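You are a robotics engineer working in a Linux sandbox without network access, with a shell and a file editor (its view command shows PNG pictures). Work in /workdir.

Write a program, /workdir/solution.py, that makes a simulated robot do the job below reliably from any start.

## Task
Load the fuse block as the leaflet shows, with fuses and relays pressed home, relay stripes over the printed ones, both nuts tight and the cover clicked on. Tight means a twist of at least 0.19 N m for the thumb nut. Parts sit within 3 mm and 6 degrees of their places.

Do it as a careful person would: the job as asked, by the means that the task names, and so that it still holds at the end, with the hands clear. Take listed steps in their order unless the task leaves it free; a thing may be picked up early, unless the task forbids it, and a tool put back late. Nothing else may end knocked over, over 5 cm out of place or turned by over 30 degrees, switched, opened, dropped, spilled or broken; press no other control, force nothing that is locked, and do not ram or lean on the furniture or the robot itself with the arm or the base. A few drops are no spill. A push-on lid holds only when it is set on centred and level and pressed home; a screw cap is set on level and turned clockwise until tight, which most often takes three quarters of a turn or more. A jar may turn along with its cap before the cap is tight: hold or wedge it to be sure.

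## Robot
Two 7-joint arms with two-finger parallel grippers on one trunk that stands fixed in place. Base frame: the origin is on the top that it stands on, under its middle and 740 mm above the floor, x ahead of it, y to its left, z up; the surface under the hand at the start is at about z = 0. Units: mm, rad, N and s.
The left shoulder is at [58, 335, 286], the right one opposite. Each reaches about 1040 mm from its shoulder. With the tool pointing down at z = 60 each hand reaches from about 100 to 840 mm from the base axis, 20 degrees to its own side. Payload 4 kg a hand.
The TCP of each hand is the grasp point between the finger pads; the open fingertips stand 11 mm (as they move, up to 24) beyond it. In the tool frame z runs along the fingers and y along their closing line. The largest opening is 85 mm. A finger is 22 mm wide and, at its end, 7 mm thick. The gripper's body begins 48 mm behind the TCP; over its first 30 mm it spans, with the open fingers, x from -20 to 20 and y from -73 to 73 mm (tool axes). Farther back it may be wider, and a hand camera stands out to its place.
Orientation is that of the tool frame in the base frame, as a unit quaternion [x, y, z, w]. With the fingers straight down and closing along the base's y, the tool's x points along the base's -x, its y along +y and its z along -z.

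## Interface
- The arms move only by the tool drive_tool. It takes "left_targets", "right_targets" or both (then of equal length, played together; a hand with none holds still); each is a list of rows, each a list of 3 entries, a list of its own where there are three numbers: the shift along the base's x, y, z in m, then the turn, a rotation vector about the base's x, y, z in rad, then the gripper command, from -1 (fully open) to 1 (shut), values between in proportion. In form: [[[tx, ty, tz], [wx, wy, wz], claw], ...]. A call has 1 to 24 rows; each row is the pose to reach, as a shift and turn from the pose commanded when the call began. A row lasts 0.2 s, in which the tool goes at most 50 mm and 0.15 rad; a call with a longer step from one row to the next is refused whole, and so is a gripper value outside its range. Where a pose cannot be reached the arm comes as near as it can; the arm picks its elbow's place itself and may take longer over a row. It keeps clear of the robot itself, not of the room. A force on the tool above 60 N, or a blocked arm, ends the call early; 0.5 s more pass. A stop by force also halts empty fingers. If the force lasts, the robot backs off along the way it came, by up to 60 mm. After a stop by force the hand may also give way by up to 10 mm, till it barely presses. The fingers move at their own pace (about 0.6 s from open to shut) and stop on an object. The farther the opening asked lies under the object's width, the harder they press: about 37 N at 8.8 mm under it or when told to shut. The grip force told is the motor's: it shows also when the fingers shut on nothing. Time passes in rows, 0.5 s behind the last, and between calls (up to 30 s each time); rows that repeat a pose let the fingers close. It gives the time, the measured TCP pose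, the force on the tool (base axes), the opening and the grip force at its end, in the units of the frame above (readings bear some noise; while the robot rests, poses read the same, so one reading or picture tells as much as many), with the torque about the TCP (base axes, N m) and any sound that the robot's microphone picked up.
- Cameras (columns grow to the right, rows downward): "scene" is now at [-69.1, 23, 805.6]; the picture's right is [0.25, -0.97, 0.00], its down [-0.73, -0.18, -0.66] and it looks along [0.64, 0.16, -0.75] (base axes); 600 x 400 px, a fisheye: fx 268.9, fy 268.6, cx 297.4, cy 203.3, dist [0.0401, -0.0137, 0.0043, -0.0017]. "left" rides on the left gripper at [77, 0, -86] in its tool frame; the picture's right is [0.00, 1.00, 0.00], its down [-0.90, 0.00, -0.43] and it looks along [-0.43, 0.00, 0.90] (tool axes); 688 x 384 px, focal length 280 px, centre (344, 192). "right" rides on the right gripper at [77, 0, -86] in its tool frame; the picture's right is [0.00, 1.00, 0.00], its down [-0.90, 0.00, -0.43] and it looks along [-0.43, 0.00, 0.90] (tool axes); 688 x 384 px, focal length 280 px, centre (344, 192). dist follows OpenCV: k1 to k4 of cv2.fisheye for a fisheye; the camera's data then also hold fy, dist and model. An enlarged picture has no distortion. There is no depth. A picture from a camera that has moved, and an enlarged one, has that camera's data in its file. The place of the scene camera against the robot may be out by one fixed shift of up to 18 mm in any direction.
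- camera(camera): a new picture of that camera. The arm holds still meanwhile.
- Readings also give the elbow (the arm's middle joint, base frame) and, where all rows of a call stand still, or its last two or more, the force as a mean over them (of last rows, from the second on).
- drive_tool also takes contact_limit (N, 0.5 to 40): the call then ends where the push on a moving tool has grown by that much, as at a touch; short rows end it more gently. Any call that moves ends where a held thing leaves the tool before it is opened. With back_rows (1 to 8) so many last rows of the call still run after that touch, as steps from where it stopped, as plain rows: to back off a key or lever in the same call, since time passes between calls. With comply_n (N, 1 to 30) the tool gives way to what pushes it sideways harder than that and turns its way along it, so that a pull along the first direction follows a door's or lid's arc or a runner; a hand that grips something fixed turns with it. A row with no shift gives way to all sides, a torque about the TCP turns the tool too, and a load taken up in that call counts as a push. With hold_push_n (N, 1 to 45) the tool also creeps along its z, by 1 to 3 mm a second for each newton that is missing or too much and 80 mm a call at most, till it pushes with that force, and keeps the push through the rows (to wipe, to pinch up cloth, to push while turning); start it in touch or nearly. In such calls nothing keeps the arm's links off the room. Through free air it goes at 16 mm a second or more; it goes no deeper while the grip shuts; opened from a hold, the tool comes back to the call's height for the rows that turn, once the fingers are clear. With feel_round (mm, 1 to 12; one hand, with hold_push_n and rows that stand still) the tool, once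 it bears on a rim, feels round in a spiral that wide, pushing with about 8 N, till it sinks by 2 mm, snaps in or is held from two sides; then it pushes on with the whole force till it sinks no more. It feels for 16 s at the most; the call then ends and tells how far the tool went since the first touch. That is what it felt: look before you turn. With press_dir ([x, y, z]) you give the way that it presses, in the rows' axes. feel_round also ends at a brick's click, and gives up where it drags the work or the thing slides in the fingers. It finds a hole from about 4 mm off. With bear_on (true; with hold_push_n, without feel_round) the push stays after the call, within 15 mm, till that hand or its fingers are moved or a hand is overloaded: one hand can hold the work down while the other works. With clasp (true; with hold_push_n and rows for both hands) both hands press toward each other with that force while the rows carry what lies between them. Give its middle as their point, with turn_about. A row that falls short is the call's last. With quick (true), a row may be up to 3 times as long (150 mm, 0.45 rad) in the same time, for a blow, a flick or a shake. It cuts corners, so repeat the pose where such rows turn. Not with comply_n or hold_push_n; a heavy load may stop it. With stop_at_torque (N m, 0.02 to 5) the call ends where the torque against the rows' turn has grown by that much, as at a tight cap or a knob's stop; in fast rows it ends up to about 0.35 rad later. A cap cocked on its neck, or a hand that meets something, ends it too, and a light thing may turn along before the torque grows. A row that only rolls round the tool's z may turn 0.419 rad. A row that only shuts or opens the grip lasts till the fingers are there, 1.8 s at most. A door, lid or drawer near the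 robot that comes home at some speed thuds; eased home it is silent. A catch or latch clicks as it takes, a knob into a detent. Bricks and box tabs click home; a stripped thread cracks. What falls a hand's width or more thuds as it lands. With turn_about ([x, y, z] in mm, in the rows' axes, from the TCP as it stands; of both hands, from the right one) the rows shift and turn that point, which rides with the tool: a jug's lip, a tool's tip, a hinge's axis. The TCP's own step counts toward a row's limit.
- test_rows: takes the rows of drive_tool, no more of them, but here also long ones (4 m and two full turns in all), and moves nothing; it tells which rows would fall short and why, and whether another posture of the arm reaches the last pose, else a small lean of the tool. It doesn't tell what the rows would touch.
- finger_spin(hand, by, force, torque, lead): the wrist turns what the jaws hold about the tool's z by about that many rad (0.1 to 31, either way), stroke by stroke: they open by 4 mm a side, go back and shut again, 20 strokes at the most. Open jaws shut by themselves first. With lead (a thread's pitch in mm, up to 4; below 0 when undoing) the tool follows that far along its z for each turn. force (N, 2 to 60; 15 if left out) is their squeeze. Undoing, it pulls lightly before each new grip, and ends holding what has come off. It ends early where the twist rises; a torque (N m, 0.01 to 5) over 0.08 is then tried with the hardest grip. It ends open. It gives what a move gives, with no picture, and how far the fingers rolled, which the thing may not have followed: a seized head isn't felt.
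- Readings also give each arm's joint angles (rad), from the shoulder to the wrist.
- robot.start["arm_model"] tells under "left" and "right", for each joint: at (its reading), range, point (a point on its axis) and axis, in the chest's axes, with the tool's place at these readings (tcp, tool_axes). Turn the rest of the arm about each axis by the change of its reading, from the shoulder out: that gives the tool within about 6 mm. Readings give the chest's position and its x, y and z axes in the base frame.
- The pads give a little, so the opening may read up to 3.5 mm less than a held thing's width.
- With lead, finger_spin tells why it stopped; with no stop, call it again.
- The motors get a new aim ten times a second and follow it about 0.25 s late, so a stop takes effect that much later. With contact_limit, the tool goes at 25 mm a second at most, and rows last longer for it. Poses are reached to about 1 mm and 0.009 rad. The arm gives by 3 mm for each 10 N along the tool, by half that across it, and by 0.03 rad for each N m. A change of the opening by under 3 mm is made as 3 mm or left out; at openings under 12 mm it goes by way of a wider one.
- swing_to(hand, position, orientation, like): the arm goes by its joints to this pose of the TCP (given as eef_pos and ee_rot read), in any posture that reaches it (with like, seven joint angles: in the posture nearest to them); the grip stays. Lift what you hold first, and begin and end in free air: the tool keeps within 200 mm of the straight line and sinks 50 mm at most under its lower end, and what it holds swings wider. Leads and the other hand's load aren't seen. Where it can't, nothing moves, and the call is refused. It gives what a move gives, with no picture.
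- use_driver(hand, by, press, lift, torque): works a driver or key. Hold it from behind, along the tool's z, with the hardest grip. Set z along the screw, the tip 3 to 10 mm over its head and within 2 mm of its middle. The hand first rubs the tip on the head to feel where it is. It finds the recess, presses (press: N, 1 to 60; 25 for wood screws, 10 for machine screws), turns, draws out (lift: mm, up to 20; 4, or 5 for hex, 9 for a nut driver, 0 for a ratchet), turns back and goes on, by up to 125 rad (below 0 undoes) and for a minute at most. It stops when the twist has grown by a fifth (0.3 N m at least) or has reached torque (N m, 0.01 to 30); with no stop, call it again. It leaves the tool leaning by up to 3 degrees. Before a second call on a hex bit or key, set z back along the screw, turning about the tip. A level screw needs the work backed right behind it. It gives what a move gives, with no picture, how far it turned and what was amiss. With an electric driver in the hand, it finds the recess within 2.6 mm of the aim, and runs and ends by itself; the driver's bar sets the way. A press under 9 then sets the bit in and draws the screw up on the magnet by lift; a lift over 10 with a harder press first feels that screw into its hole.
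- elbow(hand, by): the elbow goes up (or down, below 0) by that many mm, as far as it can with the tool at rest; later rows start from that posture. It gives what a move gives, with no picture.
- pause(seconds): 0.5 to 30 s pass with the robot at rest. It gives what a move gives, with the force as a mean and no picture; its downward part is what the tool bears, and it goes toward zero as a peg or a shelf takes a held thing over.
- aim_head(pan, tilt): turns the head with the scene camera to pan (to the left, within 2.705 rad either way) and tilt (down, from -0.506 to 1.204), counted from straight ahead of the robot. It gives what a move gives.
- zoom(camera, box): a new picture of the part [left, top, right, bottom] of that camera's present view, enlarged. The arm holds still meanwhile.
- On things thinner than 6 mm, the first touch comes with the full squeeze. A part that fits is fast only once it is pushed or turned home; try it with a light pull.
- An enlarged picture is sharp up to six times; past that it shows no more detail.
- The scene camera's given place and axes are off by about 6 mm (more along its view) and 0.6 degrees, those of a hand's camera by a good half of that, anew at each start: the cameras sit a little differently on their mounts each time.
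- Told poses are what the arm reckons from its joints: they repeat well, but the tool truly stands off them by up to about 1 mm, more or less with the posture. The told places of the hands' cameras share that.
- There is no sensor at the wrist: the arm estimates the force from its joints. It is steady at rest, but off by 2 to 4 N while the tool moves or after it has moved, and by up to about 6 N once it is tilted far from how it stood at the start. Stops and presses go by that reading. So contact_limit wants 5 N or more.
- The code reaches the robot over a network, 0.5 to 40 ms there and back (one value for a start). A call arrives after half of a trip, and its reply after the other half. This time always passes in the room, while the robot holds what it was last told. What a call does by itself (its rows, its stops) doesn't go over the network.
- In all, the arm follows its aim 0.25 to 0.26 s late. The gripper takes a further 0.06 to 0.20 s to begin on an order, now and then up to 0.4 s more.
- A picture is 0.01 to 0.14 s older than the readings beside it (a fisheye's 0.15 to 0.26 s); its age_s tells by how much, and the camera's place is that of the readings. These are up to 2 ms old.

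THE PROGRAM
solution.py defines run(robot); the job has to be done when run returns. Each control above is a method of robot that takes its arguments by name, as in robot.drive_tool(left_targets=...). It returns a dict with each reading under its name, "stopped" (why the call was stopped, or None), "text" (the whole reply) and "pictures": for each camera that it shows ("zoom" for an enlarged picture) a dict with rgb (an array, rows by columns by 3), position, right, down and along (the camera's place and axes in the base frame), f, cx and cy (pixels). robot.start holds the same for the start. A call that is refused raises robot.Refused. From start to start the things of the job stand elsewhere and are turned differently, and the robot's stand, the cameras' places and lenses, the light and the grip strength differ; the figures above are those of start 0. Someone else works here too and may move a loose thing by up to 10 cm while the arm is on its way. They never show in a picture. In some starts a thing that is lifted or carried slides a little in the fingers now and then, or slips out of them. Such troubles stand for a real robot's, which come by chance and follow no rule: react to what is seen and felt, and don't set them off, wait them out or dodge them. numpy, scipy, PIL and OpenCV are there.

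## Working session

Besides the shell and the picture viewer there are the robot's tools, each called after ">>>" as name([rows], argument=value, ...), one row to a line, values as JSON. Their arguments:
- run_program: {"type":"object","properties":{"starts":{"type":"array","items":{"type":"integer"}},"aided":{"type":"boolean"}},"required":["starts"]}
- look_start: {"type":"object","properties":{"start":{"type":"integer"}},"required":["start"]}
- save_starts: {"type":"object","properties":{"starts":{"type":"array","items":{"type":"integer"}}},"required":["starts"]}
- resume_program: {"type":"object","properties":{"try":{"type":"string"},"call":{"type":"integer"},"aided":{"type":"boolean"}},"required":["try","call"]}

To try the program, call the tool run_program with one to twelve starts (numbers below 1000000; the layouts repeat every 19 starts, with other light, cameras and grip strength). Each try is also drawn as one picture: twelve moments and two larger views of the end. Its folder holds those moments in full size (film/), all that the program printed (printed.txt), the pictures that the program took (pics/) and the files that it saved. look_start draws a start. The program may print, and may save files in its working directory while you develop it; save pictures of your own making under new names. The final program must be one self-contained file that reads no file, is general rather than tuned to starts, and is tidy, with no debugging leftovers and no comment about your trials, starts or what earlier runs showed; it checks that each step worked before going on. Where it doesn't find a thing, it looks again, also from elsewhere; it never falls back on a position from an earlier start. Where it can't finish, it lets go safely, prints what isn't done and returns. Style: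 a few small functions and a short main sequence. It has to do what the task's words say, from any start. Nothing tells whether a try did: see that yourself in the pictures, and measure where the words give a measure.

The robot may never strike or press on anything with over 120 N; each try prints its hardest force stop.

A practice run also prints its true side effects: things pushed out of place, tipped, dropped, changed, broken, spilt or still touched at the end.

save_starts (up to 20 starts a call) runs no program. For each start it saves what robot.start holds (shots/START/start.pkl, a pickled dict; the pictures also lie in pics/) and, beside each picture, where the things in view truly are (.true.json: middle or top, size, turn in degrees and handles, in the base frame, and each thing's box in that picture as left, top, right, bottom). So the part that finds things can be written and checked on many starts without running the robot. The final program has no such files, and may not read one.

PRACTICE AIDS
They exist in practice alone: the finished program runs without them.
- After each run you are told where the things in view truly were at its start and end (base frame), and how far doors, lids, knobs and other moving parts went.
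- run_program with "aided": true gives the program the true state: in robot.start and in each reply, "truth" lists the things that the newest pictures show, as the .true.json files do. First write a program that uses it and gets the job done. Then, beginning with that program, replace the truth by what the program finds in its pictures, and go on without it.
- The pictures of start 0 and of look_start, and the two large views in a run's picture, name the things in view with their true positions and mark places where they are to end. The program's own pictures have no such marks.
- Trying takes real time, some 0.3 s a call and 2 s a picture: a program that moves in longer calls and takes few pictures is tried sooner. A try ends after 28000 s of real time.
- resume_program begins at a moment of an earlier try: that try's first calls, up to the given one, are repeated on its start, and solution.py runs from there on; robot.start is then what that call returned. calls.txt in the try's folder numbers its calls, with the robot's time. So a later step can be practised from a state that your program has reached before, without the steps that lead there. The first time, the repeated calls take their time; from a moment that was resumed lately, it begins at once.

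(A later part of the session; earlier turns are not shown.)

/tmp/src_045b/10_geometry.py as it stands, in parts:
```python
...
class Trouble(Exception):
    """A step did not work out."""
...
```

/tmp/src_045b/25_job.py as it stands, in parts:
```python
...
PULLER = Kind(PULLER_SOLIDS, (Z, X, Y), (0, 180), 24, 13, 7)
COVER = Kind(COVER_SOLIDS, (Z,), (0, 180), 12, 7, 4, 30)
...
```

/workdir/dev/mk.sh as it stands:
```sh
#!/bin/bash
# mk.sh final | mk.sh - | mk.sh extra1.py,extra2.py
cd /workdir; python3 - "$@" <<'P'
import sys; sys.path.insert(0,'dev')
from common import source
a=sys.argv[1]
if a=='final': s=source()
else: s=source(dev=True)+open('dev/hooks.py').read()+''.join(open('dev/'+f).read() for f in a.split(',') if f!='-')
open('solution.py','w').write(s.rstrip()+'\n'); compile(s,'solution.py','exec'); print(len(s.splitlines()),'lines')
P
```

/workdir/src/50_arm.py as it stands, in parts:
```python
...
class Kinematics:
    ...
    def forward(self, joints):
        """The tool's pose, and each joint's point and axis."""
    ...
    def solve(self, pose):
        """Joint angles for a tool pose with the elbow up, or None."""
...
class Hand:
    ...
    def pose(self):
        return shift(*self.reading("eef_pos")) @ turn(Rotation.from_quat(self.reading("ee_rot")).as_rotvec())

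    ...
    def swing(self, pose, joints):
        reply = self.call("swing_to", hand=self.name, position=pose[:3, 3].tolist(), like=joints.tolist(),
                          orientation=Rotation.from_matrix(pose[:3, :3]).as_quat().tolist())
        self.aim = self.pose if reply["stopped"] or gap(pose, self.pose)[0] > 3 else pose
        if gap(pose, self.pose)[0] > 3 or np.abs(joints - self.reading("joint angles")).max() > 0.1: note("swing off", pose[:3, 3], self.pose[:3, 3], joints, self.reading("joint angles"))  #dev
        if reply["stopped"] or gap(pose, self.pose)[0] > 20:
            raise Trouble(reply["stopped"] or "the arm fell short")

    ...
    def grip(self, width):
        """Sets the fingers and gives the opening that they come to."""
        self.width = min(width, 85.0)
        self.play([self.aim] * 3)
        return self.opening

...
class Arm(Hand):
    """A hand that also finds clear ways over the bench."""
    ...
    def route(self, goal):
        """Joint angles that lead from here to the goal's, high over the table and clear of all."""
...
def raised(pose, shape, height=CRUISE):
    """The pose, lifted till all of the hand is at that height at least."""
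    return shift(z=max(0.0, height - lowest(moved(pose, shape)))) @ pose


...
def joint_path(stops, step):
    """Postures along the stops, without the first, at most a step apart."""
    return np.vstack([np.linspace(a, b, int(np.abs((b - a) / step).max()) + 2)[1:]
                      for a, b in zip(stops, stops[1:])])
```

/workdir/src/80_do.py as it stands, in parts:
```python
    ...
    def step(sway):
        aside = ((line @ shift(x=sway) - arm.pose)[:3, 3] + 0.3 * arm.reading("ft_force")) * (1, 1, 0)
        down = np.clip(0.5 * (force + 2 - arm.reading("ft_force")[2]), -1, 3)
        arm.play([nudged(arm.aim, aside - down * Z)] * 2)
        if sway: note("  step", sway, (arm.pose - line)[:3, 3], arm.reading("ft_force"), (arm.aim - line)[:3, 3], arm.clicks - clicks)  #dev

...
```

```bash
cd /workdir; for r in 046_start54 046_start59; do echo $r; grep -v -E "survey|spots|find|calibr|block d| step " runs/$r/log.txt | sed -E 's/\|[0-9]+\]/]/; s/ +/ /g' | cut -c1-135; done
```

```text
046_start54
[5] swing off [ 300. -560. 320.] [ 299.6 -560.3 319.6] [-0.77 0.07 0. 1.75 0. 1.33 1.27] [-0.66 0.07 0.11 1.75 -0.01 1.33 1.28]
[23] swing off [300. 560. 320.] [299.9 559.8 319.9] [-0.77 0.07 0. 1.75 0. 1.33 1.27] [-0.62 0.06 0.17 1.76 -0.01 1.33 1.28]
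[45] examine d003 q 0.94 at [ 395. -290.4 8.4] up [0. 0. 1.] 526.04 0.6921975 True
[45] PLAN main link right w 18.0 m 6 z [ 0. -0. -1.] landing None
[48] pick d004 q 0.91 at [ 395.1 -289.6 8.2] up [0. 0. 1.] 1 [-0. 0. 1.]
[68] swing refused
[88] call left drive_tool stopped in row 11 (left hand): CONTACT
[90] PRINT laid main link [0. 1. 0.] [ 260. -290. 0.]
[100] examine d006 q 0.77 at [ 259.7 -290.7 9. ] up [0. 1. 0.] 190.35 0.5180921 True
[102] located d007 q 0.89 at [ 259.9 -291.4 8.4] up [0. 1. 0.] 198.87 0.55240446 -1.68 1.48 [-0.03 1. -0. ]
[102] PLAN main link left w 68.0 m 6 z [ 0. -0.03 -1. ] landing None
[109] pick d008 q 0.58 at [ 261.4 -289.8 8.4] up [0. 1. 0.] 1 [-0.03 1. -0. ]
[122] in hand d009 q 0.65 at [ 171.4 -266.4 133.9] up [0. 0. 1.] [-2.2 -1.8 -0.8 -0.1 0.2 1.3]
[132] swing off [300. 560. 320.] [300.1 560. 320.2] [-0.77 0.07 0. 1.75 0. 1.33 1.27] [-0.67 0.06 0.1 1.75 -0.01 1.33 1.28]
[151] call left drive_tool stopped in row 11 (left hand): CONTACT
[153] PRINT laid main link [-0. -0. -1.] [530. 400. 0.]
[161] examine d011 q 0.89 at [530.6 400.4 6.5] up [-0. -0. -1.] 552.2 0.68333703 True
[161] PLAN main link left w 68.0 m 6 z [-0. 0. -1.] landing None
[164] pick d012 q 0.65 at [530.9 399.2 6.4] up [-0. -0. -1.] 1 [ 0. 0. -1.]
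[180] in hand d013 q 0.51 at [381.9 451. 217.7] up [0. 1. 0.] [-2.7 -2.4 -0. -0.5 0.1 -0.6]
[193] in hand d015 q 0.81 at [370.4 -61.1 66.4] up [0. 0. 1.] [ 1.1 0.4 -0.2 0. -1.5 -0.2]
[196] call right drive_tool stopped in row 17 (right hand): CONTACT
[196] touch 0.24 [ 0.34 -0.26 0.24] [ 1.6 -1.1 2.3]
[196] pressed 0 [1.4 0.78 0.51] [ 1.6 -1.1 2.3]
[199] seated d017 q 0.79 at [371.7 -61.8 38.2] up [0. 0. 1.] [ 0. 0.1 1. -0. 0. -0. ]
[202] swing off [ 300. -560. 320.] [ 299.9 -560.2 320. ] [-0.77 0.07 0. 1.75 0. 1.33 1.27] [-0.66 0.07 0.12 1.75 -0.01 1.33 1.28]
[209] examine d019 q 0.93 at [ 388.3 -222. 9. ] up [0. 0. 1.] 290.18 0.6910761 True
[209] PLAN nut 1 right w 26.0 m 6 z [ 0. 0. -1.] landing None
[212] pick d020 q 0.9 at [ 388.2 -221.9 9.1] up [0. 0. 1.] 1 [ 0. -0. 1.]
[235] PRINT laid nut 1 [-0. -0. -1.] [ 320. -290. 0.]
[248] examine d022 q 0.34 at [487.1 154.5 13. ] up [1. 0. 0.] 268.69 0.77903646 True
[250] located d023 q 0.35 at [487.5 144.6 37.2] up [1. 0. 0.] 371.76 0.83975464 24.04 0.45 [1. 0.01 0.03]
[254] examine d024 q 0.89 at [168.1 -91.9 9. ] up [0. 0. 1.] 273.92 0.6526594 True
[261] examine d025 q 0.94 at [ 320. -289. 5.] up [-0. -0. -1.] 246.73 0.6145109 True
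[261] PLAN nut 1 left w 26.0 m 6 z [-0. 0. -1.] landing None
[262] swing off [ 300. -560. 320.] [ 299.6 -560.2 320.2] [-0.77 0.07 0. 1.75 0. 1.33 1.27] [-0.66 0.06 0.12 1.76 -0.01 1.32 1.27]
[269] pick d026 q 0.92 at [ 320.4 -288.1 5.1] up [-0. -0. -1.] 1 [-0. 0. -1.]
[276] swing refused
[289] in hand d027 q 0.8 at [ 408.2 -301. 217.6] up [0. 1. 0.] [-2.2 -1.9 1.5 0.4 0.3 -0. ]
[303] in hand d029 q 0.83 at [372.5 -35.9 66.5] up [0. 0. 1.] [ 1.1 0.3 -0.4 -0.2 0. -0. ]
[306] call right drive_tool stopped in row 13 (right hand): CONTACT
[306] touch 0.84 [0.6 0.26 0.84] [-1.5 1.3 3. ]
[306] pressed 0 [0.83 0.94 1.19] [-1.5 1.3 3. ]
[309] seated d031 q 0.92 at [371.9 -37.7 44.7] up [0. 0. 1.] [-0. 0.1 -0.2 -0. 0. -0. ]
[318] examine d033 q 0.66 at [ 486.9 -171.7 13.8] up [1. 0. 0.] 565.55 0.83089256 True
[320] located d034 q 0.71 at [ 487.3 -171.5 13.6] up [1. 0. 0.] 576.46 0.8509279 -0.46 1.23 [ 1. -0.01 0. ]
[320] PLAN relay 1 right w 27.7 m 6 z [ 0.01 0.01 -1. ] landing None
[325] pick d035 q 0.77 at [ 486.9 -171.1 13.4] up [1. 0. 0.] 1 [ 1. -0.01 0. ]
[339] in hand d036 q 0.54 at [ 472.4 -249.6 139.5] up [1. 0. 0.] [-0.4 2.3 1.2 -0.4 -0.7 -0.9]
[365] PRINT laid relay 1 [-0. -0. -1.] [ 470. -290. 0.]
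[373] examine d038 q 0.76 at [ 470.1 -291.2 12.9] up [-0. -0. -1.] 453.19 0.8120318 True
[373] PLAN relay 1 right w 27.7 m 6 z [-0. -0.01 -1. ] landing None
[376] pick d039 q 0.68 at [ 470. -290.3 12.7] up [-0. -0. -1.] 1 [-0. -0.01 -1. ]
[389] in hand d040 q 0.63 at [ 381.4 -277.1 220.4] up [0. 1. 0.] [-1.4 -0.1 -0.1 -0.6 0.2 -0.3]
[402] in hand d042 q 0.87 at [378.8 95.3 82.2] up [0. 0. 1.] [-1.7 -0.5 -0.8 0.2 2.2 0. ]
[405] call left drive_tool stopped in row 10 (left hand): CONTACT
[408] touch 9.98 [ 0.29 -0.19 9.98] [0. 1. 1.2]
[409] in hand d044 q 0.87 at [378.8 93.7 45.4] up [0. 0. 1.] [ 0.5 -0. 0. 0.2 0.4 -0.3]
[412] call left drive_tool stopped in row 8 (left hand): CONTACT
[417] touch 5.61 [-0.31 0.38 3.01] [-0.5 0.2 -4.2]
[420] call left drive_tool heard: snap
[421] pressed 1 [ 0.93 0.22 -0.26] [-0.4 -0.2 -3.8]
[424] seated d046 q 0.87 at [378.6 94.1 35. ] up [0. 0. 1.] [-0. 0. 1. -0. 0. -0.]
[427] swing off [300. 560. 320.] [299.3 559.6 320.2] [-0.77 0.07 0. 1.75 0. 1.33 1.27] [-0.67 0.06 0.1 1.75 -0.01 1.33 1.28]
[434] examine d048 q 0.96 at [141.5 174.9 4.6] up [1. 0. 0.] 306.71 0.5584112 True
[434] PLAN red fuse 2 right w 30.0 m 6 z [ 0. -0. -1.] landing None
[437] pick d049 q 0.84 at [140.9 175. 4.7] up [1. 0. 0.] 1 [1. 0. 0.]
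[449] in hand d050 q 0.72 at [175.4 255.3 137.2] up [0. 0. 1.] [-0.5 1.5 -0.9 0.1 1.3 -0. ]
[459] swing off [ 300. -560. 320.] [ 299.7 -560.1 320.2] [-0.77 0.07 0. 1.75 0. 1.33 1.27] [-0.65 0.06 0.13 1.75 -0.01 1.32 1.29]
[465] swing refused
[483] call right drive_tool stopped in row 11 (right hand): CONTACT
[485] PRINT laid red fuse 2 [-0. -0. -1.] [ 500. -260. 0.]
[494] examine d052 q 0.98 at [173.1 -33.4 4.6] up [1. 0. 0.] 468.32 0.83190024 True
[494] PLAN red fuse 2 right w 30.0 m 6 z [ 0. 0. -1.] landing None
[496] swing off [300. 560. 320.] [300.1 560. 320.2] [-0.77 0.07 0. 1.75 0. 1.33 1.27] [-0.66 0.07 0.12 1.75 -0.01 1.33 1.28]
[501] pick d053 q 0.86 at [171.8 -33.2 4.7] up [1. 0. 0.] 1 [ 1. -0. -0.]
[515] in hand d054 q 0.84 at [ 261.7 -251.7 137.6] up [0. 0. 1.] [-0.7 1.8 0.4 0.3 1.6 0.1]
[524] swing refused
[532] in hand d056 q 0.78 at [316.8 79.7 80.5] up [0. 0. 1.] [ 0.9 0.1 -0.5 0.5 -0.4 -0.1]
[535] call left drive_tool stopped in row 14 (left hand): CONTACT
[538] touch 4.8 [ 0.66 -0.06 4. ] [ 1.7 -0.5 -0.5]
[541] call left drive_tool heard: snap
[542] pressed 1 [ 0.96 -0.49 -0.11] [0.6 0.7 0. ]
[545] seated d058 q 0.89 at [316.1 79. 32.5] up [0. 0. 1.] [-0. -0. -0.6 0. -0. 0. ]
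[555] examine d060 q 0.74 at [179.7 90. 13.8] up [1. 0. 0.] 557.45 0.81779677 True
[555] PLAN relay 2 left w 27.7 m 6 z [ 0. 0. -1.] landing None
[557] swing off [ 300. -560. 320.] [ 300.3 -560.1 320.4] [-0.77 0.07 0. 1.75 0. 1.33 1.27] [-0.67 0.06 0.1 1.75 -0.01 1.32 1.27]
[562] pick d061 q 0.79 at [179.6 91.3 13.7] up [1. 0. 0.] 1 [1. 0. 0.]
[575] in hand d062 q 0.9 at [ 227.7 -268.9 137.6] up [0. 0. 1.] [-0.6 2.4 -1.4 0.1 0.7 -0.4]
[583] swing off [300. 560. 320.] [300. 559.3 320.5] [-0.77 0.07 0. 1.75 0. 1.33 1.27] [-0.64 0.06 0.14 1.76 -0.01 1.32 1.28]
[589] in hand d064 q 0.88 at [376. 50.2 81.7] up [0. 0. 1.] [ 2.8 -0.4 -0.5 0.2 -1.6 -0.1]
[592] call right drive_tool stopped in row 12 (right hand): CONTACT
[596] touch 8.9 [ 0.24 -0.95 8.7 ] [-0.5 -1.2 -0.5]
[597] in hand d066 q 0.83 at [375.4 52.9 45. ] up [0. 0. 1.] [-1.3 -0.2 0. 0.1 -1.6 0. ]
[600] call right drive_tool stopped in row 6 (right hand): CONTACT
[605] touch 8.43 [-0.96 -0.54 4.63] [ 1.8 0.5 -0.3]
[609] call right drive_tool heard: snap
[610] pressed 1 [-1.01 -0.9 -0.62] [ 0.8 1.6 -0.1]
[613] seated d068 q 0.86 at [374. 51.8 34.7] up [0. 0. 1.] [ 0. -0. 0.8 0. -0. -0. ]
[616] swing off [ 300. -560. 320.] [ 300.1 -560.1 320.1] [-0.77 0.07 0. 1.75 0. 1.33 1.27] [-0.63 0.06 0.14 1.76 -0.01 1.32 1.28]
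[623] examine d070 q 0.89 at [135.2 -86. 13.9] up [1. 0. 0.] 545.35 0.8162019 True
[623] PLAN relay 3 right w 27.7 m 6 z [ 0. 0. -1.] landing None
[630] pick d071 q 0.82 at [133.8 -85.9 13.8] up [1. 0. 0.] 1 [ 1. -0. 0.]
[646] in hand d072 q 0.61 at [ 196.3 -250.9 139.4] up [1. 0. 0.] [-0.3 1.1 0.7 0.3 0.1 -0.4]
[655] swing refused
[666] in hand d074 q 0.93 at [373.6 11.1 81.9] up [0. 0. 1.] [-0.9 0.4 -1. 0.3 1.3 -0.2]
[669] call left drive_tool stopped in row 15 (left hand): CONTACT
[674] touch 3.13 [-0.08 0.36 2.03] [ 1. -1.6 -2.4]
[677] call left drive_tool heard: snap
[678] pressed 1 [ 0.66 -0.3 -0.11] [-0.6 1.8 -0.9]
[681] seated d076 q 0.92 at [373.9 10.7 33. ] up [0. 0. 1.] [ 0. 0.1 -1.6 -0. 0. 0. ]
[685] swing off [300. 560. 320.] [300. 560.3 319.8] [-0.77 0.07 0. 1.75 0. 1.33 1.27] [-0.62 0.06 0.16 1.76 -0.01 1.32 1.28]
[686] PRINT seated ['main link', 'nut 1', 'relay 1', 'red fuse 2', 'relay 2', 'relay 3']
046_start59
[45] examine d003 q 0.67 at [ 237. -265.1 8.5] up [0. 0. 1.] 482.22 0.6404387 True
[47] located d004 q 0.69 at [ 237.4 -264.5 8.1] up [0. 0. 1.] 487.11 0.6452694 -1.33 1.2 [-0.03 0. 1. ]
[47] PLAN main link left w 18.0 m 6 z [-0.03 -0.01 -1. ] landing None
[48] swing off [ 300. -560. 320.] [ 299.9 -559.8 320. ] [-0.77 0.07 0. 1.75 0. 1.33 1.27] [-0.62 0.06 0.16 1.76 -0.01 1.32 1.28]
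[54] pick d005 q 0.64 at [ 234.2 -264.7 8.2] up [0. 0. 1.] 1 [-0.03 0. 1. ]
[70] swing off [300. 560. 320.] [299.6 559.6 319.9] [-0.77 0.07 0. 1.75 -0. 1.33 1.27] [-0.67 0.06 0.11 1.76 -0.01 1.32 1.28]
[75] call right drive_tool stopped in row 11 (right hand): CONTACT
[77] PRINT laid main link [0. 1. 0.] [ 440. -290. 0.]
[85] examine d007 q 0.73 at [ 441.8 -289.4 9. ] up [0. 1. 0.] 220.61 0.56005824 True
[85] PLAN main link right w 68.0 m 6 z [-0. -0. -1.] landing None
[88] pick d008 q 0.57 at [ 441.4 -289.6 8.8] up [0. 1. 0.] 1 [-0. 1. -0.]
[101] in hand d009 q 0.61 at [ 256.5 -285. 135. ] up [0. 1. 0.] [ 3.5 0.2 -1.6 0.8 0.1 0.1]
[121] swing off [300. 560. 320.] [299.6 560.2 320. ] [-0.77 0.07 0. 1.75 -0. 1.33 1.27] [-0.64 0.06 0.14 1.75 -0.01 1.33 1.28]
[127] call right drive_tool stopped in row 11 (right hand): CONTACT
[129] PRINT laid main link [-0. -0. -1.] [ 530. -350. 0.]
[146] swing off [300. 560. 320.] [300.2 559.3 320. ] [-0.77 0.07 0. 1.75 -0. 1.33 1.27] [-0.87 0.07 -0.11 1.75 0.01 1.32 1.26]
[148] swing off [ 384.07 -242.39 264.81] [ 383.7 -241.8 264.7] [ 0.03 0.07 -0.05 1.95 -0.23 1.07 1.37] [-0.09 0.08 -0.18 1.95 -0.21 1.0
[164] swing off [300. 560. 320.] [299.8 560.4 319.8] [-0.77 0.07 0. 1.75 -0. 1.33 1.27] [-0.67 0.07 0.11 1.75 -0.01 1.33 1.28]
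[172] swing off [ 300. -560. 320.] [ 299.6 -560.3 319.6] [-0.77 0.07 0. 1.75 0. 1.33 1.27] [-0.68 0.06 0.11 1.75 -0.01 1.33 1.29]
[184] swing off [300. 560. 320.] [299.3 560.1 320.4] [-0.77 0.07 0. 1.75 -0. 1.33 1.27] [-0.65 0.06 0.13 1.76 -0.01 1.32 1.28]
[186] swing off [ 255.82 -410.44 198.27] [ 255.9 -410.3 198.2] [-0.23 0.02 0. 2.26 0.14 0.99 0.67] [-0.37 0.02 -0.14 2.25 0.14 1. 0.67]
[189] swing off [ 300. -560. 320.] [ 299.8 -560.3 320.2] [-0.77 0.07 0. 1.75 0. 1.33 1.27] [-0.65 0.06 0.13 1.75 -0.01 1.33 1.28]
[191] swing off [255.82 410.44 198.27] [255.9 410.6 197.7] [-0.23 0.02 0. 2.26 0.14 0.99 0.67] [-0.35 0.02 -0.12 2.26 0.14 0.99 0.67]
[194] swing off [300. 560. 320.] [299.4 560.2 320.3] [-0.77 0.07 0. 1.75 -0. 1.33 1.27] [-0.64 0.07 0.14 1.75 -0.01 1.33 1.28]
[225] examine d011 q 0.75 at [ 530.4 -348.6 6.4] up [-0. -0. -1.] 584.92 0.6144132 True
[225] PLAN main link right w 68.0 m 6 z [ 0. 0. -1.] landing None
[228] pick d012 q 0.81 at [ 530.9 -348.7 6. ] up [-0. -0. -1.] 1 [-0. 0. -1.]
[231] PRINT main link: the fingers missed the part
[243] examine d014 q 0.94 at [ 554. -408.1 6.5] up [-0. -0. -1.] 556.19 0.6916935 True
[243] PLAN main link right w 68.0 m 6 z [-0.01 -0.26 -0.97] landing (array([ 500., -350., 15.]), array([-0., -0., -1.]))
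[248] pick d015 q 0.66 at [ 554.3 -407.5 6.3] up [-0. -0. -1.] 1 [-0. 0. -1.]
[267] swing off [ 300. -560. 320.] [ 300.5 -560.1 320. ] [-0.77 0.07 0. 1.75 0. 1.33 1.27] [-0.88 0.07 -0.12 1.74 0.01 1.33 1.26]
[272] swing off [300. 560. 320.] [300.1 559.8 320.3] [-0.77 0.07 0. 1.75 -0. 1.33 1.27] [-0.86 0.07 -0.1 1.74 0.01 1.33 1.26]
[274] swing off [ 384.25 -242.19 264.4 ] [ 384.1 -242.2 264.6] [ 0.02 0.08 -0.06 1.95 -0.22 1.07 1.37] [-0.09 0.08 -0.18 1.95 -0.21 1.0
[290] swing off [300. 560. 320.] [299. 560.2 320. ] [-0.77 0.07 0. 1.75 -0. 1.33 1.27] [-0.66 0.06 0.12 1.75 -0.01 1.33 1.29]
[310] swing off [300. 560. 320.] [299.5 559.7 319.9] [-0.77 0.07 0. 1.75 -0. 1.33 1.27] [-0.67 0.06 0.11 1.76 -0. 1.32 1.27]
[312] swing off [ 255.82 -410.44 198.27] [ 255.7 -409.9 198.5] [-0.23 0.02 0. 2.26 0.14 0.99 0.67] [-0.38 0.02 -0.15 2.25 0.14 0.99 0.6
[315] swing off [ 300. -560. 320.] [ 299.5 -560.6 320. ] [-0.77 0.07 0. 1.75 0. 1.33 1.27] [-0.67 0.06 0.12 1.76 -0.01 1.32 1.28]
[317] swing off [255.82 410.44 198.27] [256.1 410. 198.6] [-0.23 0.02 0. 2.26 0.14 0.99 0.67] [-0.36 0.02 -0.14 2.25 0.14 1. 0.68]
[320] swing off [300. 560. 320.] [299.7 560.7 319.7] [-0.77 0.07 0. 1.75 -0. 1.33 1.27] [-0.65 0.07 0.13 1.75 -0.01 1.33 1.28]
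[341] swing off [300. 560. 320.] [299.8 560.6 320.1] [-0.77 0.07 0. 1.75 -0. 1.33 1.27] [-0.67 0.07 0.11 1.75 -0.01 1.33 1.28]
[351] examine d017 q 0.72 at [ 500.2 -350.7 6.4] up [-0. -0. -1.] 603.96 0.63749397 True
[351] PLAN main link right w 68.0 m 6 z [ 0. 0. -1.] landing None
[354] pick d018 q 0.8 at [ 500.6 -350.9 6. ] up [-0. -0. -1.] 1 [-0. 0. -1.]
[367] in hand d019 q 0.72 at [ 436.2 -282.1 219.4] up [0. 1. 0.] [ 3.8 -1. -0.6 0.6 -0.3 0.3]
[380] in hand d021 q 0.83 at [357.5 -45.9 66.4] up [0. 0. 1.] [-1.4 -0.8 -0.3 -0.1 -0.7 0.9]
[383] touch -0.9 [ 0.15 -0.14 -0.9 ] [-2.6 1. 2.2]
[383] pressed 0 [ 1.51 0.92 -0.57] [-2.6 1. 2.2]
[386] seated d023 q 0.81 at [358.2 -48.4 35.9] up [0. 0. 1.] [ 0. 0.1 -1.1 -0. 0. 0. ]
[396] examine d025 q 0.99 at [ 320.4 -235.7 9. ] up [0. 0. 1.] 302.73 0.72095 True
[396] PLAN nut 1 right w 26.0 m 6 z [ 0. 0. -1.] landing None
[399] pick d026 q 0.9 at [ 320.9 -235.7 9.1] up [0. 0. 1.] 1 [ 0. -0. 1.]
```

```bash
cd /workdir; sed -i 's/self.reading("joint angles")).max() > 0.1: note/self.reading("joint angles")).max() > 0.3: note/' src/50_arm.py; cat > dev/_stress.py <<'E'

_R={'rng':None,'due':None,'done':set()}
_attempt,_travel=attempt,Arm.travel
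def attempt(bench, step):
    if _R['rng'] is None: _R['rng']=np.random.default_rng(int(abs(bench.offset).sum()*1000))
    _R['due']=None
    if step not in _R['done']:
        _R['done'].add(step)
        if _R['rng'].random() < (0.25 if 'fuse ' in step.name[3:] else 0.7): _R['due']=int(_R['rng'].integers(1,3)) if step.kind.tips>10 and step.kind not in (COVER,PULLER) else 1
    return _attempt(bench, step)
def _t(arm, pose):
    if len(arm.load) and _R['due']:
        _R['due']-=1
        if not _R['due']:
            share=_R['rng'].choice([0.25,0.5,0.75,0.9,1.0])
            if share==1: _travel(arm,pose)
            else:
                path=joint_path([arm.joints,*arm.route(arm.kinematics.solve(raised(pose,arm.shape)))],0.03)
                _travel(arm,arm.kinematics.forward(path[int(share*(len(path)-1))])[0])
            arm.grip(arm.opening+25); raise Trouble('DROPPED at %s share %s'%(arm.pose[:3,3].round(),share))
    return _travel(arm,pose)
Arm.travel=_t
def tighten(*a): pass
E
dev/mk.sh _stress.py
```

```text
1834 lines
```

>>> run_program(starts=[59,54,52,48,49,55])

```text
start 59: the program ran to its end; ended at 2763 s after 1626 calls; force stops 0; side effects: none; picture: runs/047_start59/film.png
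truly, at the start (base frame, mm): fuse block middle [330.0, 20.0, 23.0], turned -90.0 degrees; main fuse link middle [237.0, -264.0, 8.0], turned -160.0 degrees; fuse puller middle [324.0, -331.0, 19.0], turned 20.0 degrees; yellow fuse middle [169.0, 50.0, 5.0], turned -1.0 degrees; red fuse middle [498.0, 287.0, 5.0], turned -118.0 degrees; green fuse middle [392.0, 364.0, 5.0], turned -81.0 degrees; blue fuse middle [167.0, 296.0, 5.0], turned -172.0 degrees; yellow fuse middle [416.0, 66.0, 5.0], turned -1.0 degrees; orange fuse middle [232.0, 54.0, 5.0], turned -83.0 degrees; green fuse middle [94.0, 65.0, 5.0], turned 109.0 degrees; red fuse middle [216.0, -43.0, 5.0], turned 39.0 degrees; blue fuse middle [126.0, 229.0, 5.0], turned 36.0 degrees; relay middle [145.0, -48.0, 14.0], turned -42.0 degrees; relay middle [193.0, -200.0, 14.0], turned -87.0 degrees; relay middle [123.0, -258.0, 19.0], turned -82.0 degrees; thumb nut middle [126.0, -230.0, 7.0], turned 1.0 degrees
truly, at the end (base frame, mm): fuse block middle [327.0, 20.0, 23.0], turned -90.0 degrees; main fuse link middle [357.0, -46.0, 36.0], turned 90.0 degrees; red fuse middle [295.0, 92.0, 27.0], turned -90.0 degrees; green fuse middle [296.0, 72.0, 27.0], turned -90.0 degrees; yellow fuse middle [296.0, 32.0, 27.0], turned -90.0 degrees; relay middle [356.0, 110.0, 28.0], turned -90.0 degrees; relay middle [357.0, 26.0, 27.0], turned -90.0 degrees; relay middle [356.0, 68.0, 28.0], turned -90.0 degrees; thumb nut middle [357.0, -72.0, 43.0], turned -143.0 degrees; thumb nut middle [357.0, -22.0, 43.0], turned 114.0 degrees; fuse cover middle [327.0, 29.0, 46.0], turned 90.0 degrees; corner post middle [337.0, -449.0, 37.0], turned -90.0 degrees; wire fork middle [291.0, -449.0, 37.0], turned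 -90.0 degrees; corner post middle [245.0, -449.0, 37.0], turned -90.0 degrees; wire fork middle [383.0, -449.0, 37.0], turned -90.0 degrees; corner post middle [337.0, -399.0, 37.0], turned -90.0 degrees
yellow fuse 5: DROPPED at [453. 199. 190.] share 0.5
red fuse 8: DROPPED at [281. -97. 142.] share 0.75
relay 1: DROPPED at [ 189. -228.  131.] share 0.25
main link: DROPPED at [ 340. -107.  135.] share 0.75
fuse puller: DROPPED at [ 310. -106.  154.] share 0.9
cover: DROPPED at [318.  28. 140.] share 0.9
cover: the part is not in sight
cover: the part is not in sight
Not done: cover

start 54: the program ran to its end; ended at 4056 s after 2400 calls; force stops 0; side effects: none; picture: runs/047_start54/film.png
truly, at the start (base frame, mm): fuse block middle [345.0, 6.0, 23.0], turned -92.0 degrees; main fuse link middle [395.0, -290.0, 8.0], turned -137.0 degrees; fuse puller middle [148.0, -186.0, 19.0], turned -16.0 degrees; yellow fuse middle [486.0, 166.0, 5.0], turned 105.0 degrees; red fuse middle [136.0, 176.0, 5.0], turned 175.0 degrees; green fuse middle [427.0, 377.0, 5.0], turned 105.0 degrees; blue fuse middle [475.0, 262.0, 5.0], turned 26.0 degrees; yellow fuse middle [197.0, 149.0, 5.0], turned 76.0 degrees; orange fuse middle [254.0, 328.0, 5.0], turned 161.0 degrees; green fuse middle [155.0, 323.0, 5.0], turned 35.0 degrees; red fuse middle [168.0, -29.0, 5.0], turned 139.0 degrees; blue fuse middle [328.0, 350.0, 5.0], turned 88.0 degrees; relay middle [129.0, -86.0, 14.0], turned -178.0 degrees; relay middle [179.0, 84.0, 14.0], turned -102.0 degrees; relay middle [484.0, -167.0, 14.0], turned 127.0 degrees; thumb nut middle [168.0, -92.0, 7.0], turned 29.0 degrees
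truly, at the end (base frame, mm): fuse block middle [343.0, 0.0, 23.0], turned -94.0 degrees; main fuse link middle [368.0, -69.0, 36.0], turned 86.0 degrees; yellow fuse middle [320.0, 94.0, 27.0], turned -94.0 degrees; green fuse middle [316.0, 54.0, 27.0], turned -94.0 degrees; blue fuse middle [308.0, -66.0, 27.0], turned -94.0 degrees; blue fuse middle [315.0, 34.0, 27.0], turned -94.0 degrees; relay middle [374.0, 4.0, 27.0], turned -95.0 degrees; relay middle [377.0, 46.0, 28.0], turned -94.0 degrees; relay middle [380.0, 87.0, 28.0], turned -94.0 degrees; thumb nut middle [367.0, -94.0, 43.0], turned -72.0 degrees; thumb nut middle [370.0, -44.0, 43.0], turned 177.0 degrees; fuse cover middle [314.0, 14.0, 36.0], turned -94.0 degrees; corner post middle [337.0, -449.0, 37.0], turned -90.0 degrees; wire fork middle [291.0, -449.0, 37.0], turned -90.0 degrees; corner post middle [245.0, -449.0, 37.0], turned -90.0 degrees; wire fork middle [383.0, -449.0, 37.0], turned -90.0 degrees
green fuse 3: DROPPED at [407. 356. 146.] share 0.25
yellow fuse 5: DROPPED at [255. 220. 157.] share 0.75
yellow fuse 5: the part is no longer there
red fuse 8: DROPPED at [ 196. -108.  155.] share 0.25
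blue fuse 9: DROPPED at [325. -16. 149.] share 0.9
relay 2: DROPPED at [262. 303. 158.] share 0.25
relay 3: DROPPED at [410.  -3. 151.] share 0.75
nut 2: DROPPED at [ 316. -102.  133.] share 0.75
fuse puller: DROPPED at [ 194. -166.  154.] share 0.25
cover: DROPPED at [314.  14.  92.] share 1.0
cover: the part is not in sight
cover: the part is not in sight
Not done: cover

start 52: the program ran to its end; ended at 8793 s after 5309 calls; force stops 0; side effects: none; picture: runs/047_start52/film.png
truly, at the start (base frame, mm): fuse block middle [338.0, 3.0, 23.0], turned -91.0 degrees; main fuse link middle [506.0, -257.0, 8.0], turned 135.0 degrees; fuse puller middle [252.0, -61.0, 19.0], turned -139.0 degrees; yellow fuse middle [468.0, 143.0, 5.0], turned 63.0 degrees; red fuse middle [73.0, 178.0, 5.0], turned -41.0 degrees; green fuse middle [455.0, 206.0, 5.0], turned -176.0 degrees; blue fuse middle [292.0, 161.0, 5.0], turned -17.0 degrees; yellow fuse middle [365.0, 404.0, 5.0], turned 125.0 degrees; orange fuse middle [178.0, 93.0, 5.0], turned -103.0 degrees; green fuse middle [486.0, 285.0, 5.0], turned -32.0 degrees; red fuse middle [402.0, 155.0, 5.0], turned 92.0 degrees; blue fuse middle [502.0, 210.0, 5.0], turned 8.0 degrees; relay middle [172.0, -158.0, 14.0], turned 142.0 degrees; relay middle [225.0, 1.0, 14.0], turned 173.0 degrees; relay middle [379.0, -227.0, 16.0], turned 25.0 degrees; thumb nut middle [244.0, -235.0, 7.0], turned 121.0 degrees
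truly, at the end (base frame, mm): fuse block middle [308.0, -56.0, 30.0], turned 7.0 degrees; main fuse link middle [371.0, -17.0, 42.0], turned 7.0 degrees; yellow fuse middle [221.0, -98.0, 37.0], turned 7.0 degrees; red fuse middle [139.0, -283.0, 5.0], turned -128.0 degrees; green fuse middle [339.0, -83.0, 31.0], turned 7.0 degrees; blue fuse middle [379.0, -78.0, 30.0], turned 7.0 degrees; yellow fuse middle [300.0, -88.0, 33.0], turned -173.0 degrees; orange fuse middle [320.0, -85.0, 32.0], turned 7.0 degrees; green fuse middle [260.0, -93.0, 35.0], turned 7.0 degrees; red fuse middle [240.0, -96.0, 36.0], turned 7.0 degrees; blue fuse middle [280.0, -91.0, 34.0], turned 7.0 degrees; relay middle [298.0, -27.0, 38.0], turned 7.0 degrees; relay middle [257.0, -32.0, 39.0], turned 8.0 degrees; relay middle [348.0, 70.0, 19.0], turned 0.0 degrees; thumb nut middle [408.0, 130.0, 7.0], turned 100.0 degrees; thumb nut middle [290.0, 70.0, 7.0], turned -85.0 degrees
yellow fuse 5: DROPPED at [291. 438. 126.] share 0.75
blue fuse 9: the part is not in its seat
blue fuse 9: the fingers came down on something
blue fuse 9: the arm fell short
blue fuse 9: the part is not home
blue fuse 9: the part is not in its seat
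blue fuse 9: the part is no longer there
relay 1: the block is no longer there
relay 1: the block is no longer there
relay 1: the block is no longer there
relay 1: the block is no longer there
relay 1: the block is no longer there
relay 1: the block is no longer there
relay 2: the block is no longer there
relay 2: the fingers came down on something
relay 2: the part is not in its seat
relay 2: something lies in the way
relay 2: something lies in the way
relay 2: something lies in the way
relay 3: the part is not in its seat
relay 3: the block is no longer there
relay 3: the block is no longer there
relay 3: the block is no longer there
relay 3: the block is no longer there
relay 3: something lies in the way
main link: DROPPED at [432. -96. 157.] share 0.75
main link: the part is not in its seat
main link: the block is no longer there
main link: the block is no longer there
nut 1: the block is no longer there
nut 1: the block is no longer there
nut 1: the block is no longer there
nut 1: the block is no longer there
nut 1: the block is no longer there
nut 1: the block is no longer there
nut 2: the block is no longer there
nut 2: the block is no longer there
nut 2: the block is no longer there
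nut 2: the block is no longer there
nut 2: the block is no longer there
nut 2: the block is no longer there
fuse puller: the part is no longer there
fuse puller: the part is not in sight
fuse puller: the part is not in sight
cover: DROPPED at [322. -77. 148.] share 0.9
cover: the part is not in sight
cover: the part is not in sight
Not done: blue fuse 9, relay 1, relay 2, relay 3, nut 1, nut 2, fuse puller, cover

start 48: the program ran to its end; ended at 2986 s after 1798 calls; force stops 0; side effects: none; picture: runs/047_start48/film.png
truly, at the start (base frame, mm): fuse block middle [330.0, 120.0, 23.0], turned -90.0 degrees; main fuse link middle [185.0, -166.0, 8.0], turned -82.0 degrees; fuse puller middle [250.0, 24.0, 19.0], turned 180.0 degrees; yellow fuse middle [202.0, 240.0, 5.0], turned 156.0 degrees; red fuse middle [239.0, 154.0, 5.0], turned 102.0 degrees; green fuse middle [192.0, 69.0, 5.0], turned -133.0 degrees; blue fuse middle [403.0, 261.0, 5.0], turned 60.0 degrees; yellow fuse middle [529.0, 403.0, 5.0], turned -35.0 degrees; orange fuse middle [473.0, 253.0, 5.0], turned 81.0 degrees; green fuse middle [488.0, 124.0, 5.0], turned 172.0 degrees; red fuse middle [402.0, 432.0, 5.0], turned -61.0 degrees; blue fuse middle [354.0, 261.0, 5.0], turned 100.0 degrees; relay middle [141.0, -14.0, 14.0], turned 104.0 degrees; relay middle [166.0, 130.0, 14.0], turned -46.0 degrees; relay middle [471.0, -55.0, 14.0], turned 119.0 degrees; thumb nut middle [202.0, -4.0, 7.0], turned -58.0 degrees
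truly, at the end (base frame, mm): fuse block middle [326.0, 116.0, 23.0], turned -91.0 degrees; main fuse link middle [355.0, 49.0, 36.0], turned -91.0 degrees; yellow fuse middle [296.0, 209.0, 27.0], turned 89.0 degrees; red fuse middle [295.0, 69.0, 27.0], turned 89.0 degrees; green fuse middle [295.0, 89.0, 27.0], turned -91.0 degrees; blue fuse middle [294.0, 49.0, 27.0], turned -91.0 degrees; yellow fuse middle [295.0, 129.0, 27.0], turned -91.0 degrees; orange fuse middle [295.0, 109.0, 27.0], turned -91.0 degrees; green fuse middle [296.0, 169.0, 27.0], turned -91.0 degrees; red fuse middle [296.0, 189.0, 27.0], turned -91.0 degrees; blue fuse middle [295.0, 149.0, 27.0], turned -91.0 degrees; relay middle [356.0, 164.0, 28.0], turned -90.0 degrees; relay middle [357.0, 206.0, 28.0], turned -90.0 degrees; relay middle [356.0, 122.0, 27.0], turned -91.0 degrees; thumb nut middle [355.0, 24.0, 43.0], turned -69.0 degrees; thumb nut middle [355.0, 74.0, 43.0], turned -77.0 degrees
red fuse 8: DROPPED at [211. 200. 130.] share 0.75
relay 1: DROPPED at [ 416. -169.  146.] share 0.9
relay 2: DROPPED at [143.  26. 143.] share 0.5
nut 1: DROPPED at [386. -70. 136.] share 0.5
fuse puller: DROPPED at [290.  19. 153.] share 0.9
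The fuse block is loaded.

start 49: the program ran to its end; ended at 2658 s after 1535 calls; force stops 0; side effects: none; picture: runs/047_start49/film.png
truly, at the start (base frame, mm): fuse block middle [346.0, -49.0, 23.0], turned -90.0 degrees; main fuse link middle [476.0, -248.0, 8.0], turned -87.0 degrees; fuse puller middle [413.0, -330.0, 19.0], turned -65.0 degrees; yellow fuse middle [250.0, 332.0, 5.0], turned -73.0 degrees; red fuse middle [307.0, 327.0, 5.0], turned -81.0 degrees; green fuse middle [200.0, -65.0, 5.0], turned -33.0 degrees; blue fuse middle [147.0, 0.0, 5.0], turned -150.0 degrees; yellow fuse middle [480.0, 150.0, 5.0], turned 41.0 degrees; orange fuse middle [493.0, 84.0, 5.0], turned -179.0 degrees; green fuse middle [123.0, 169.0, 5.0], turned -157.0 degrees; red fuse middle [185.0, 132.0, 5.0], turned -25.0 degrees; blue fuse middle [418.0, 346.0, 5.0], turned -96.0 degrees; relay middle [146.0, -81.0, 14.0], turned 91.0 degrees; relay middle [349.0, -386.0, 14.0], turned -74.0 degrees; relay middle [239.0, -151.0, 14.0], turned 112.0 degrees; thumb nut middle [114.0, -168.0, 7.0], turned -37.0 degrees
truly, at the end (base frame, mm): fuse block middle [340.0, -47.0, 23.0], turned -90.0 degrees; main fuse link middle [370.0, -113.0, 36.0], turned 90.0 degrees; red fuse middle [310.0, -95.0, 27.0], turned -90.0 degrees; yellow fuse middle [310.0, 45.0, 27.0], turned -90.0 degrees; orange fuse middle [310.0, -55.0, 27.0], turned -90.0 degrees; blue fuse middle [310.0, -115.0, 27.0], turned -90.0 degrees; relay middle [371.0, 43.0, 28.0], turned -90.0 degrees; relay middle [370.0, 2.0, 27.0], turned -90.0 degrees; relay middle [371.0, -41.0, 27.0], turned -90.0 degrees; thumb nut middle [370.0, -139.0, 43.0], turned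 44.0 degrees; thumb nut middle [370.0, -89.0, 43.0], turned -157.0 degrees; fuse cover middle [320.0, -34.0, 60.0], turned 69.0 degrees; corner post middle [337.0, -499.0, 37.0], turned -90.0 degrees; wire fork middle [291.0, -499.0, 37.0], turned -90.0 degrees; corner post middle [245.0, -499.0, 37.0], turned -90.0 degrees; wire fork middle [383.0, -499.0, 37.0], turned -90.0 degrees
yellow fuse 1: DROPPED at [316.  43. 106.] share 1.0
yellow fuse 5: DROPPED at [333. 194. 217.] share 0.25
red fuse 8: stopped (left hand): the held thing left the tool; the commanded pose is now the measured one
relay 1: DROPPED at [372.  43. 108.] share 1.0
relay 3: stopped in row 6 (right hand): the held thing left the tool; the commanded pose is now the measured one
nut 1: DROPPED at [ 283. -270.  134.] share 0.25
nut 2: DROPPED at [ 241. -172.  132.] share 0.5
fuse puller: DROPPED at [ 310. -145.  107.] share 1.0
cover: DROPPED at [326. -36. 147.] share 0.9
cover: the part is not in sight
cover: the part is not in sight
Not done: cover

start 55: the program ran to its end; ended at 3762 s after 2202 calls; force stops 0; side effects: none; picture: runs/047_start55/film.png
truly, at the start (base frame, mm): fuse block middle [323.0, 141.0, 23.0], turned -91.0 degrees; main fuse link middle [273.0, -163.0, 8.0], turned 82.0 degrees; yellow fuse middle [374.0, 441.0, 5.0], turned -158.0 degrees; red fuse middle [220.0, 64.0, 5.0], turned 59.0 degrees; green fuse middle [568.0, 301.0, 5.0], turned -46.0 degrees; blue fuse middle [243.0, 453.0, 5.0], turned -161.0 degrees; yellow fuse middle [191.0, 341.0, 5.0], turned -92.0 degrees; orange fuse middle [467.0, 283.0, 5.0], turned -76.0 degrees; green fuse middle [130.0, 67.0, 5.0], turned 135.0 degrees; red fuse middle [140.0, 247.0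, 5.0], turned 99.0 degrees; blue fuse middle [558.0, 244.0, 5.0], turned -84.0 degrees; relay middle [294.0, -28.0, 14.0], turned -175.0 degrees; relay middle [214.0, 194.0, 14.0], turned 156.0 degrees; relay middle [407.0, -156.0, 14.0], turned 162.0 degrees; thumb nut middle [100.0, 144.0, 7.0], turned 130.0 degrees; thumb nut middle [367.0, -209.0, 7.0], turned -65.0 degrees
truly, at the end (base frame, mm): fuse block middle [315.0, 135.0, 23.0], turned -92.0 degrees; main fuse link middle [344.0, 68.0, 36.0], turned -91.0 degrees; fuse puller middle [281.0, 38.0, 25.0], turned -92.0 degrees; yellow fuse middle [285.0, 148.0, 27.0], turned -92.0 degrees; red fuse middle [287.0, 208.0, 27.0], turned -92.0 degrees; green fuse middle [286.0, 188.0, 27.0], turned -92.0 degrees; blue fuse middle [283.0, 68.0, 27.0], turned -92.0 degrees; orange fuse middle [284.0, 128.0, 27.0], turned -92.0 degrees; green fuse middle [284.0, 108.0, 27.0], turned 88.0 degrees; red fuse middle [283.0, 88.0, 27.0], turned 88.0 degrees; blue fuse middle [285.0, 168.0, 27.0], turned -92.0 degrees; relay middle [347.0, 182.0, 27.0], turned -92.0 degrees; relay middle [348.0, 224.0, 28.0], turned -92.0 degrees; relay middle [346.0, 140.0, 28.0], turned -91.0 degrees; thumb nut middle [344.0, 92.0, 43.0], turned 109.0 degrees; thumb nut middle [343.0, 42.0, 43.0], turned 42.0 degrees
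green fuse 3: DROPPED at [509. 392. 222.] share 0.9
yellow fuse 5: DROPPED at [373. 334. 140.] share 0.5
green fuse 7: DROPPED at [237. -37. 136.] share 0.5
relay 2: DROPPED at [211.   1. 141.] share 0.9
main link: DROPPED at [327. -51. 139.] share 0.5
nut 2: DROPPED at [344.  45.  85.] share 1.0
fuse puller: DROPPED at [104. -58. 151.] share 0.5
cover: DROPPED at [391. 112. 189.] share 0.25
solution.py:560: RuntimeWarning: invalid value encountered in sqrt
  return np.sqrt(57.15 ** 2 - (opening / 2 - 4.9) ** 2) - 32.6
cover: the part is no longer there
cover: the part is no longer there
cover: the part is no longer there
cover: the part is no longer there
cover: the part is no longer there
Not done: cover
```

```bash
cd /workdir; n=$(grep -n "PLAN blue fuse 9" runs/047_start52/log.txt | head -1 | cut -d: -f1); sed -n "$((n-6)),$((n+62))p" runs/047_start52/log.txt | grep -v -E " step |spots" | sed -E 's/\|[0-9]+\]/]/; s/ +/ /g' | cut -c1-150
```

```text
[552] block d074 q 0.91 [-0. -0.9 -0.2 0.1 0.1 -0.4]
[552] seated d075 q 0.93 at [302.8 -45.4 33.1] up [0. 0. 1.] [-0. 0. -0. 0. -0. 0.]
[558] find 0.8
[558] survey d076 [334.9 3.1 0. -0. -0. -91.4] cpu 44.95
[561] examine d077 q 0.97 at [287.5 162.8 4.6] up [1. 0. 0.] 478.72 0.857162 True
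[561] PLAN blue fuse 9 left w 34.3 m 6 z [ 0. -0. -1.] landing (array([208., 62., 5.]), array([1., 0., 0.]))
[564] pick d078 q 0.74 at [288.1 162.6 4.6] up [1. 0. 0.] 1 [ 1. 0. -0.]
[571] call left drive_tool stopped in row 11 (left hand): CONTACT
[579] find 0.8
[579] survey d079 [335. 3.1 0. -0. -0. -91.4] cpu 46.89
[583] examine d080 q 0.98 at [201.7 71.6 4.6] up [1. 0. 0.] 480.78 0.8516193 True
[583] PLAN blue fuse 9 left w 30.0 m 6 z [ 0. 0. -1.] landing None
[590] pick d081 q 0.91 at [200.3 70. 4.5] up [1. 0. 0.] 1 [ 1. 0. -0.]
[604] in hand d082 q 0.62 at [233.8 364.4 136.3] up [0. 0. 1.] [ 0.3 -3.8 -2.1 0.2 1.9 -0.6]
[615] block d083 q 0.89 [-0.6 1.2 0.5 0.1 0.1 -0.9]
[615] in hand d084 q 0.85 at [302.4 -64.6 80.9] up [0. 0. 1.] [ 0.1 0.2 0.1 0.4 0.5 -0.2]
[618] call right drive_tool stopped in row 12 (right hand): CONTACT
[621] touch 8.06 [ 0.04 -0.59 8.06] [-0.8 -0.4 2. ]
[633] pressed 0 [ 1.39 -0.26 7.44] [-1.4 -0.6 0.9]
[636] block d085 q 0.9 [-0.3 0.3 0.3 0. 0.1 0. ]
[636] seated d086 q 0.02 at [302.8 -62.9 33.3] up [0. 0. 1.] [-0. 0. -0.3 -0. -0. 0. ]
[636] PRINT blue fuse 9: the part is not in its seat
[643] find 0.79
[643] survey d087 [335. 3.1 0. -0. -0. -91.4] cpu 50.32
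[647] examine d088 q 0.29 at [303.5 -58.1 23.1] up [0. 0. 1.] 139.43 0.50981104 False
[649] located d089 q 0.64 at [303.9 -54.1 31. ] up [0. 0. 1.] 190.28 0.4761772 8.15 0.91 [-0.27 -0.05 0.96]
[652] examine d090 q 0.32 at [312.3 -55.4 23. ] up [0. 0. 1.] 192.57 0.503068 False
[654] located d091 q 0.74 at [301.3 -53.9 42.7] up [0. 0. 1.] 279.96 0.45161977 21.16 0.9 [-0.41 0.03 0.91]
[699] examine d092 q 0.36 at [293.4 -53.4 15. ] up [0. 1. 0.] -47.49 -0.20640904 False
[701] located d093 q 0.73 at [303.3 -57.8 27.3] up [0. 0. 1.] 145.29 0.41511545 3.62 0.83 [0.03 0.06 1. ]
[704] examine d094 q 0.35 at [303.9 -59.2 23. ] up [0. 0. 1.] 139.62 0.45971826 False
[706] located d095 q 0.7 at [304.6 -56.8 27.3] up [0. 0. 1.] 169.46 0.48696366 4.15 0.97 [-0.09 -0.01 1. ]
[736] examine d096 q 0.29 at [300.2 -72.1 15. ] up [0. 1. 0.] -120.22 -0.26482815 False
[742] examine d097 q 0.45 at [318.8 -58.2 23.1] up [0. 0. 1.] 110.24 0.23115546 False
[744] located d098 q 0.74 at [301.9 -53.3 42.6] up [0. 0. 1.] 192.48 0.3695925 21.27 0.74 [ 0.41 -0.02 0.91]
[760] examine d099 q 0.13 at [315.4 -72.7 15. ] up [0. 1. 0.] -192.63 -0.4026497 False
[780] PLAN blue fuse 9 right w 9.2 m 6 z [-0.51 0.1 -0.86] landing (array([200., -80., 12.]), array([0., 0., 1.]))
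[786] pick d100 q 0.73 at [303.3 -56.6 27.3] up [0. 0. 1.] 1 [-0.09 -0.01 1. ]
[788] call right drive_tool stopped in row 7 (right hand): CONTACT
[788] PRINT blue fuse 9: the fingers came down on something
[796] find 0.79
```

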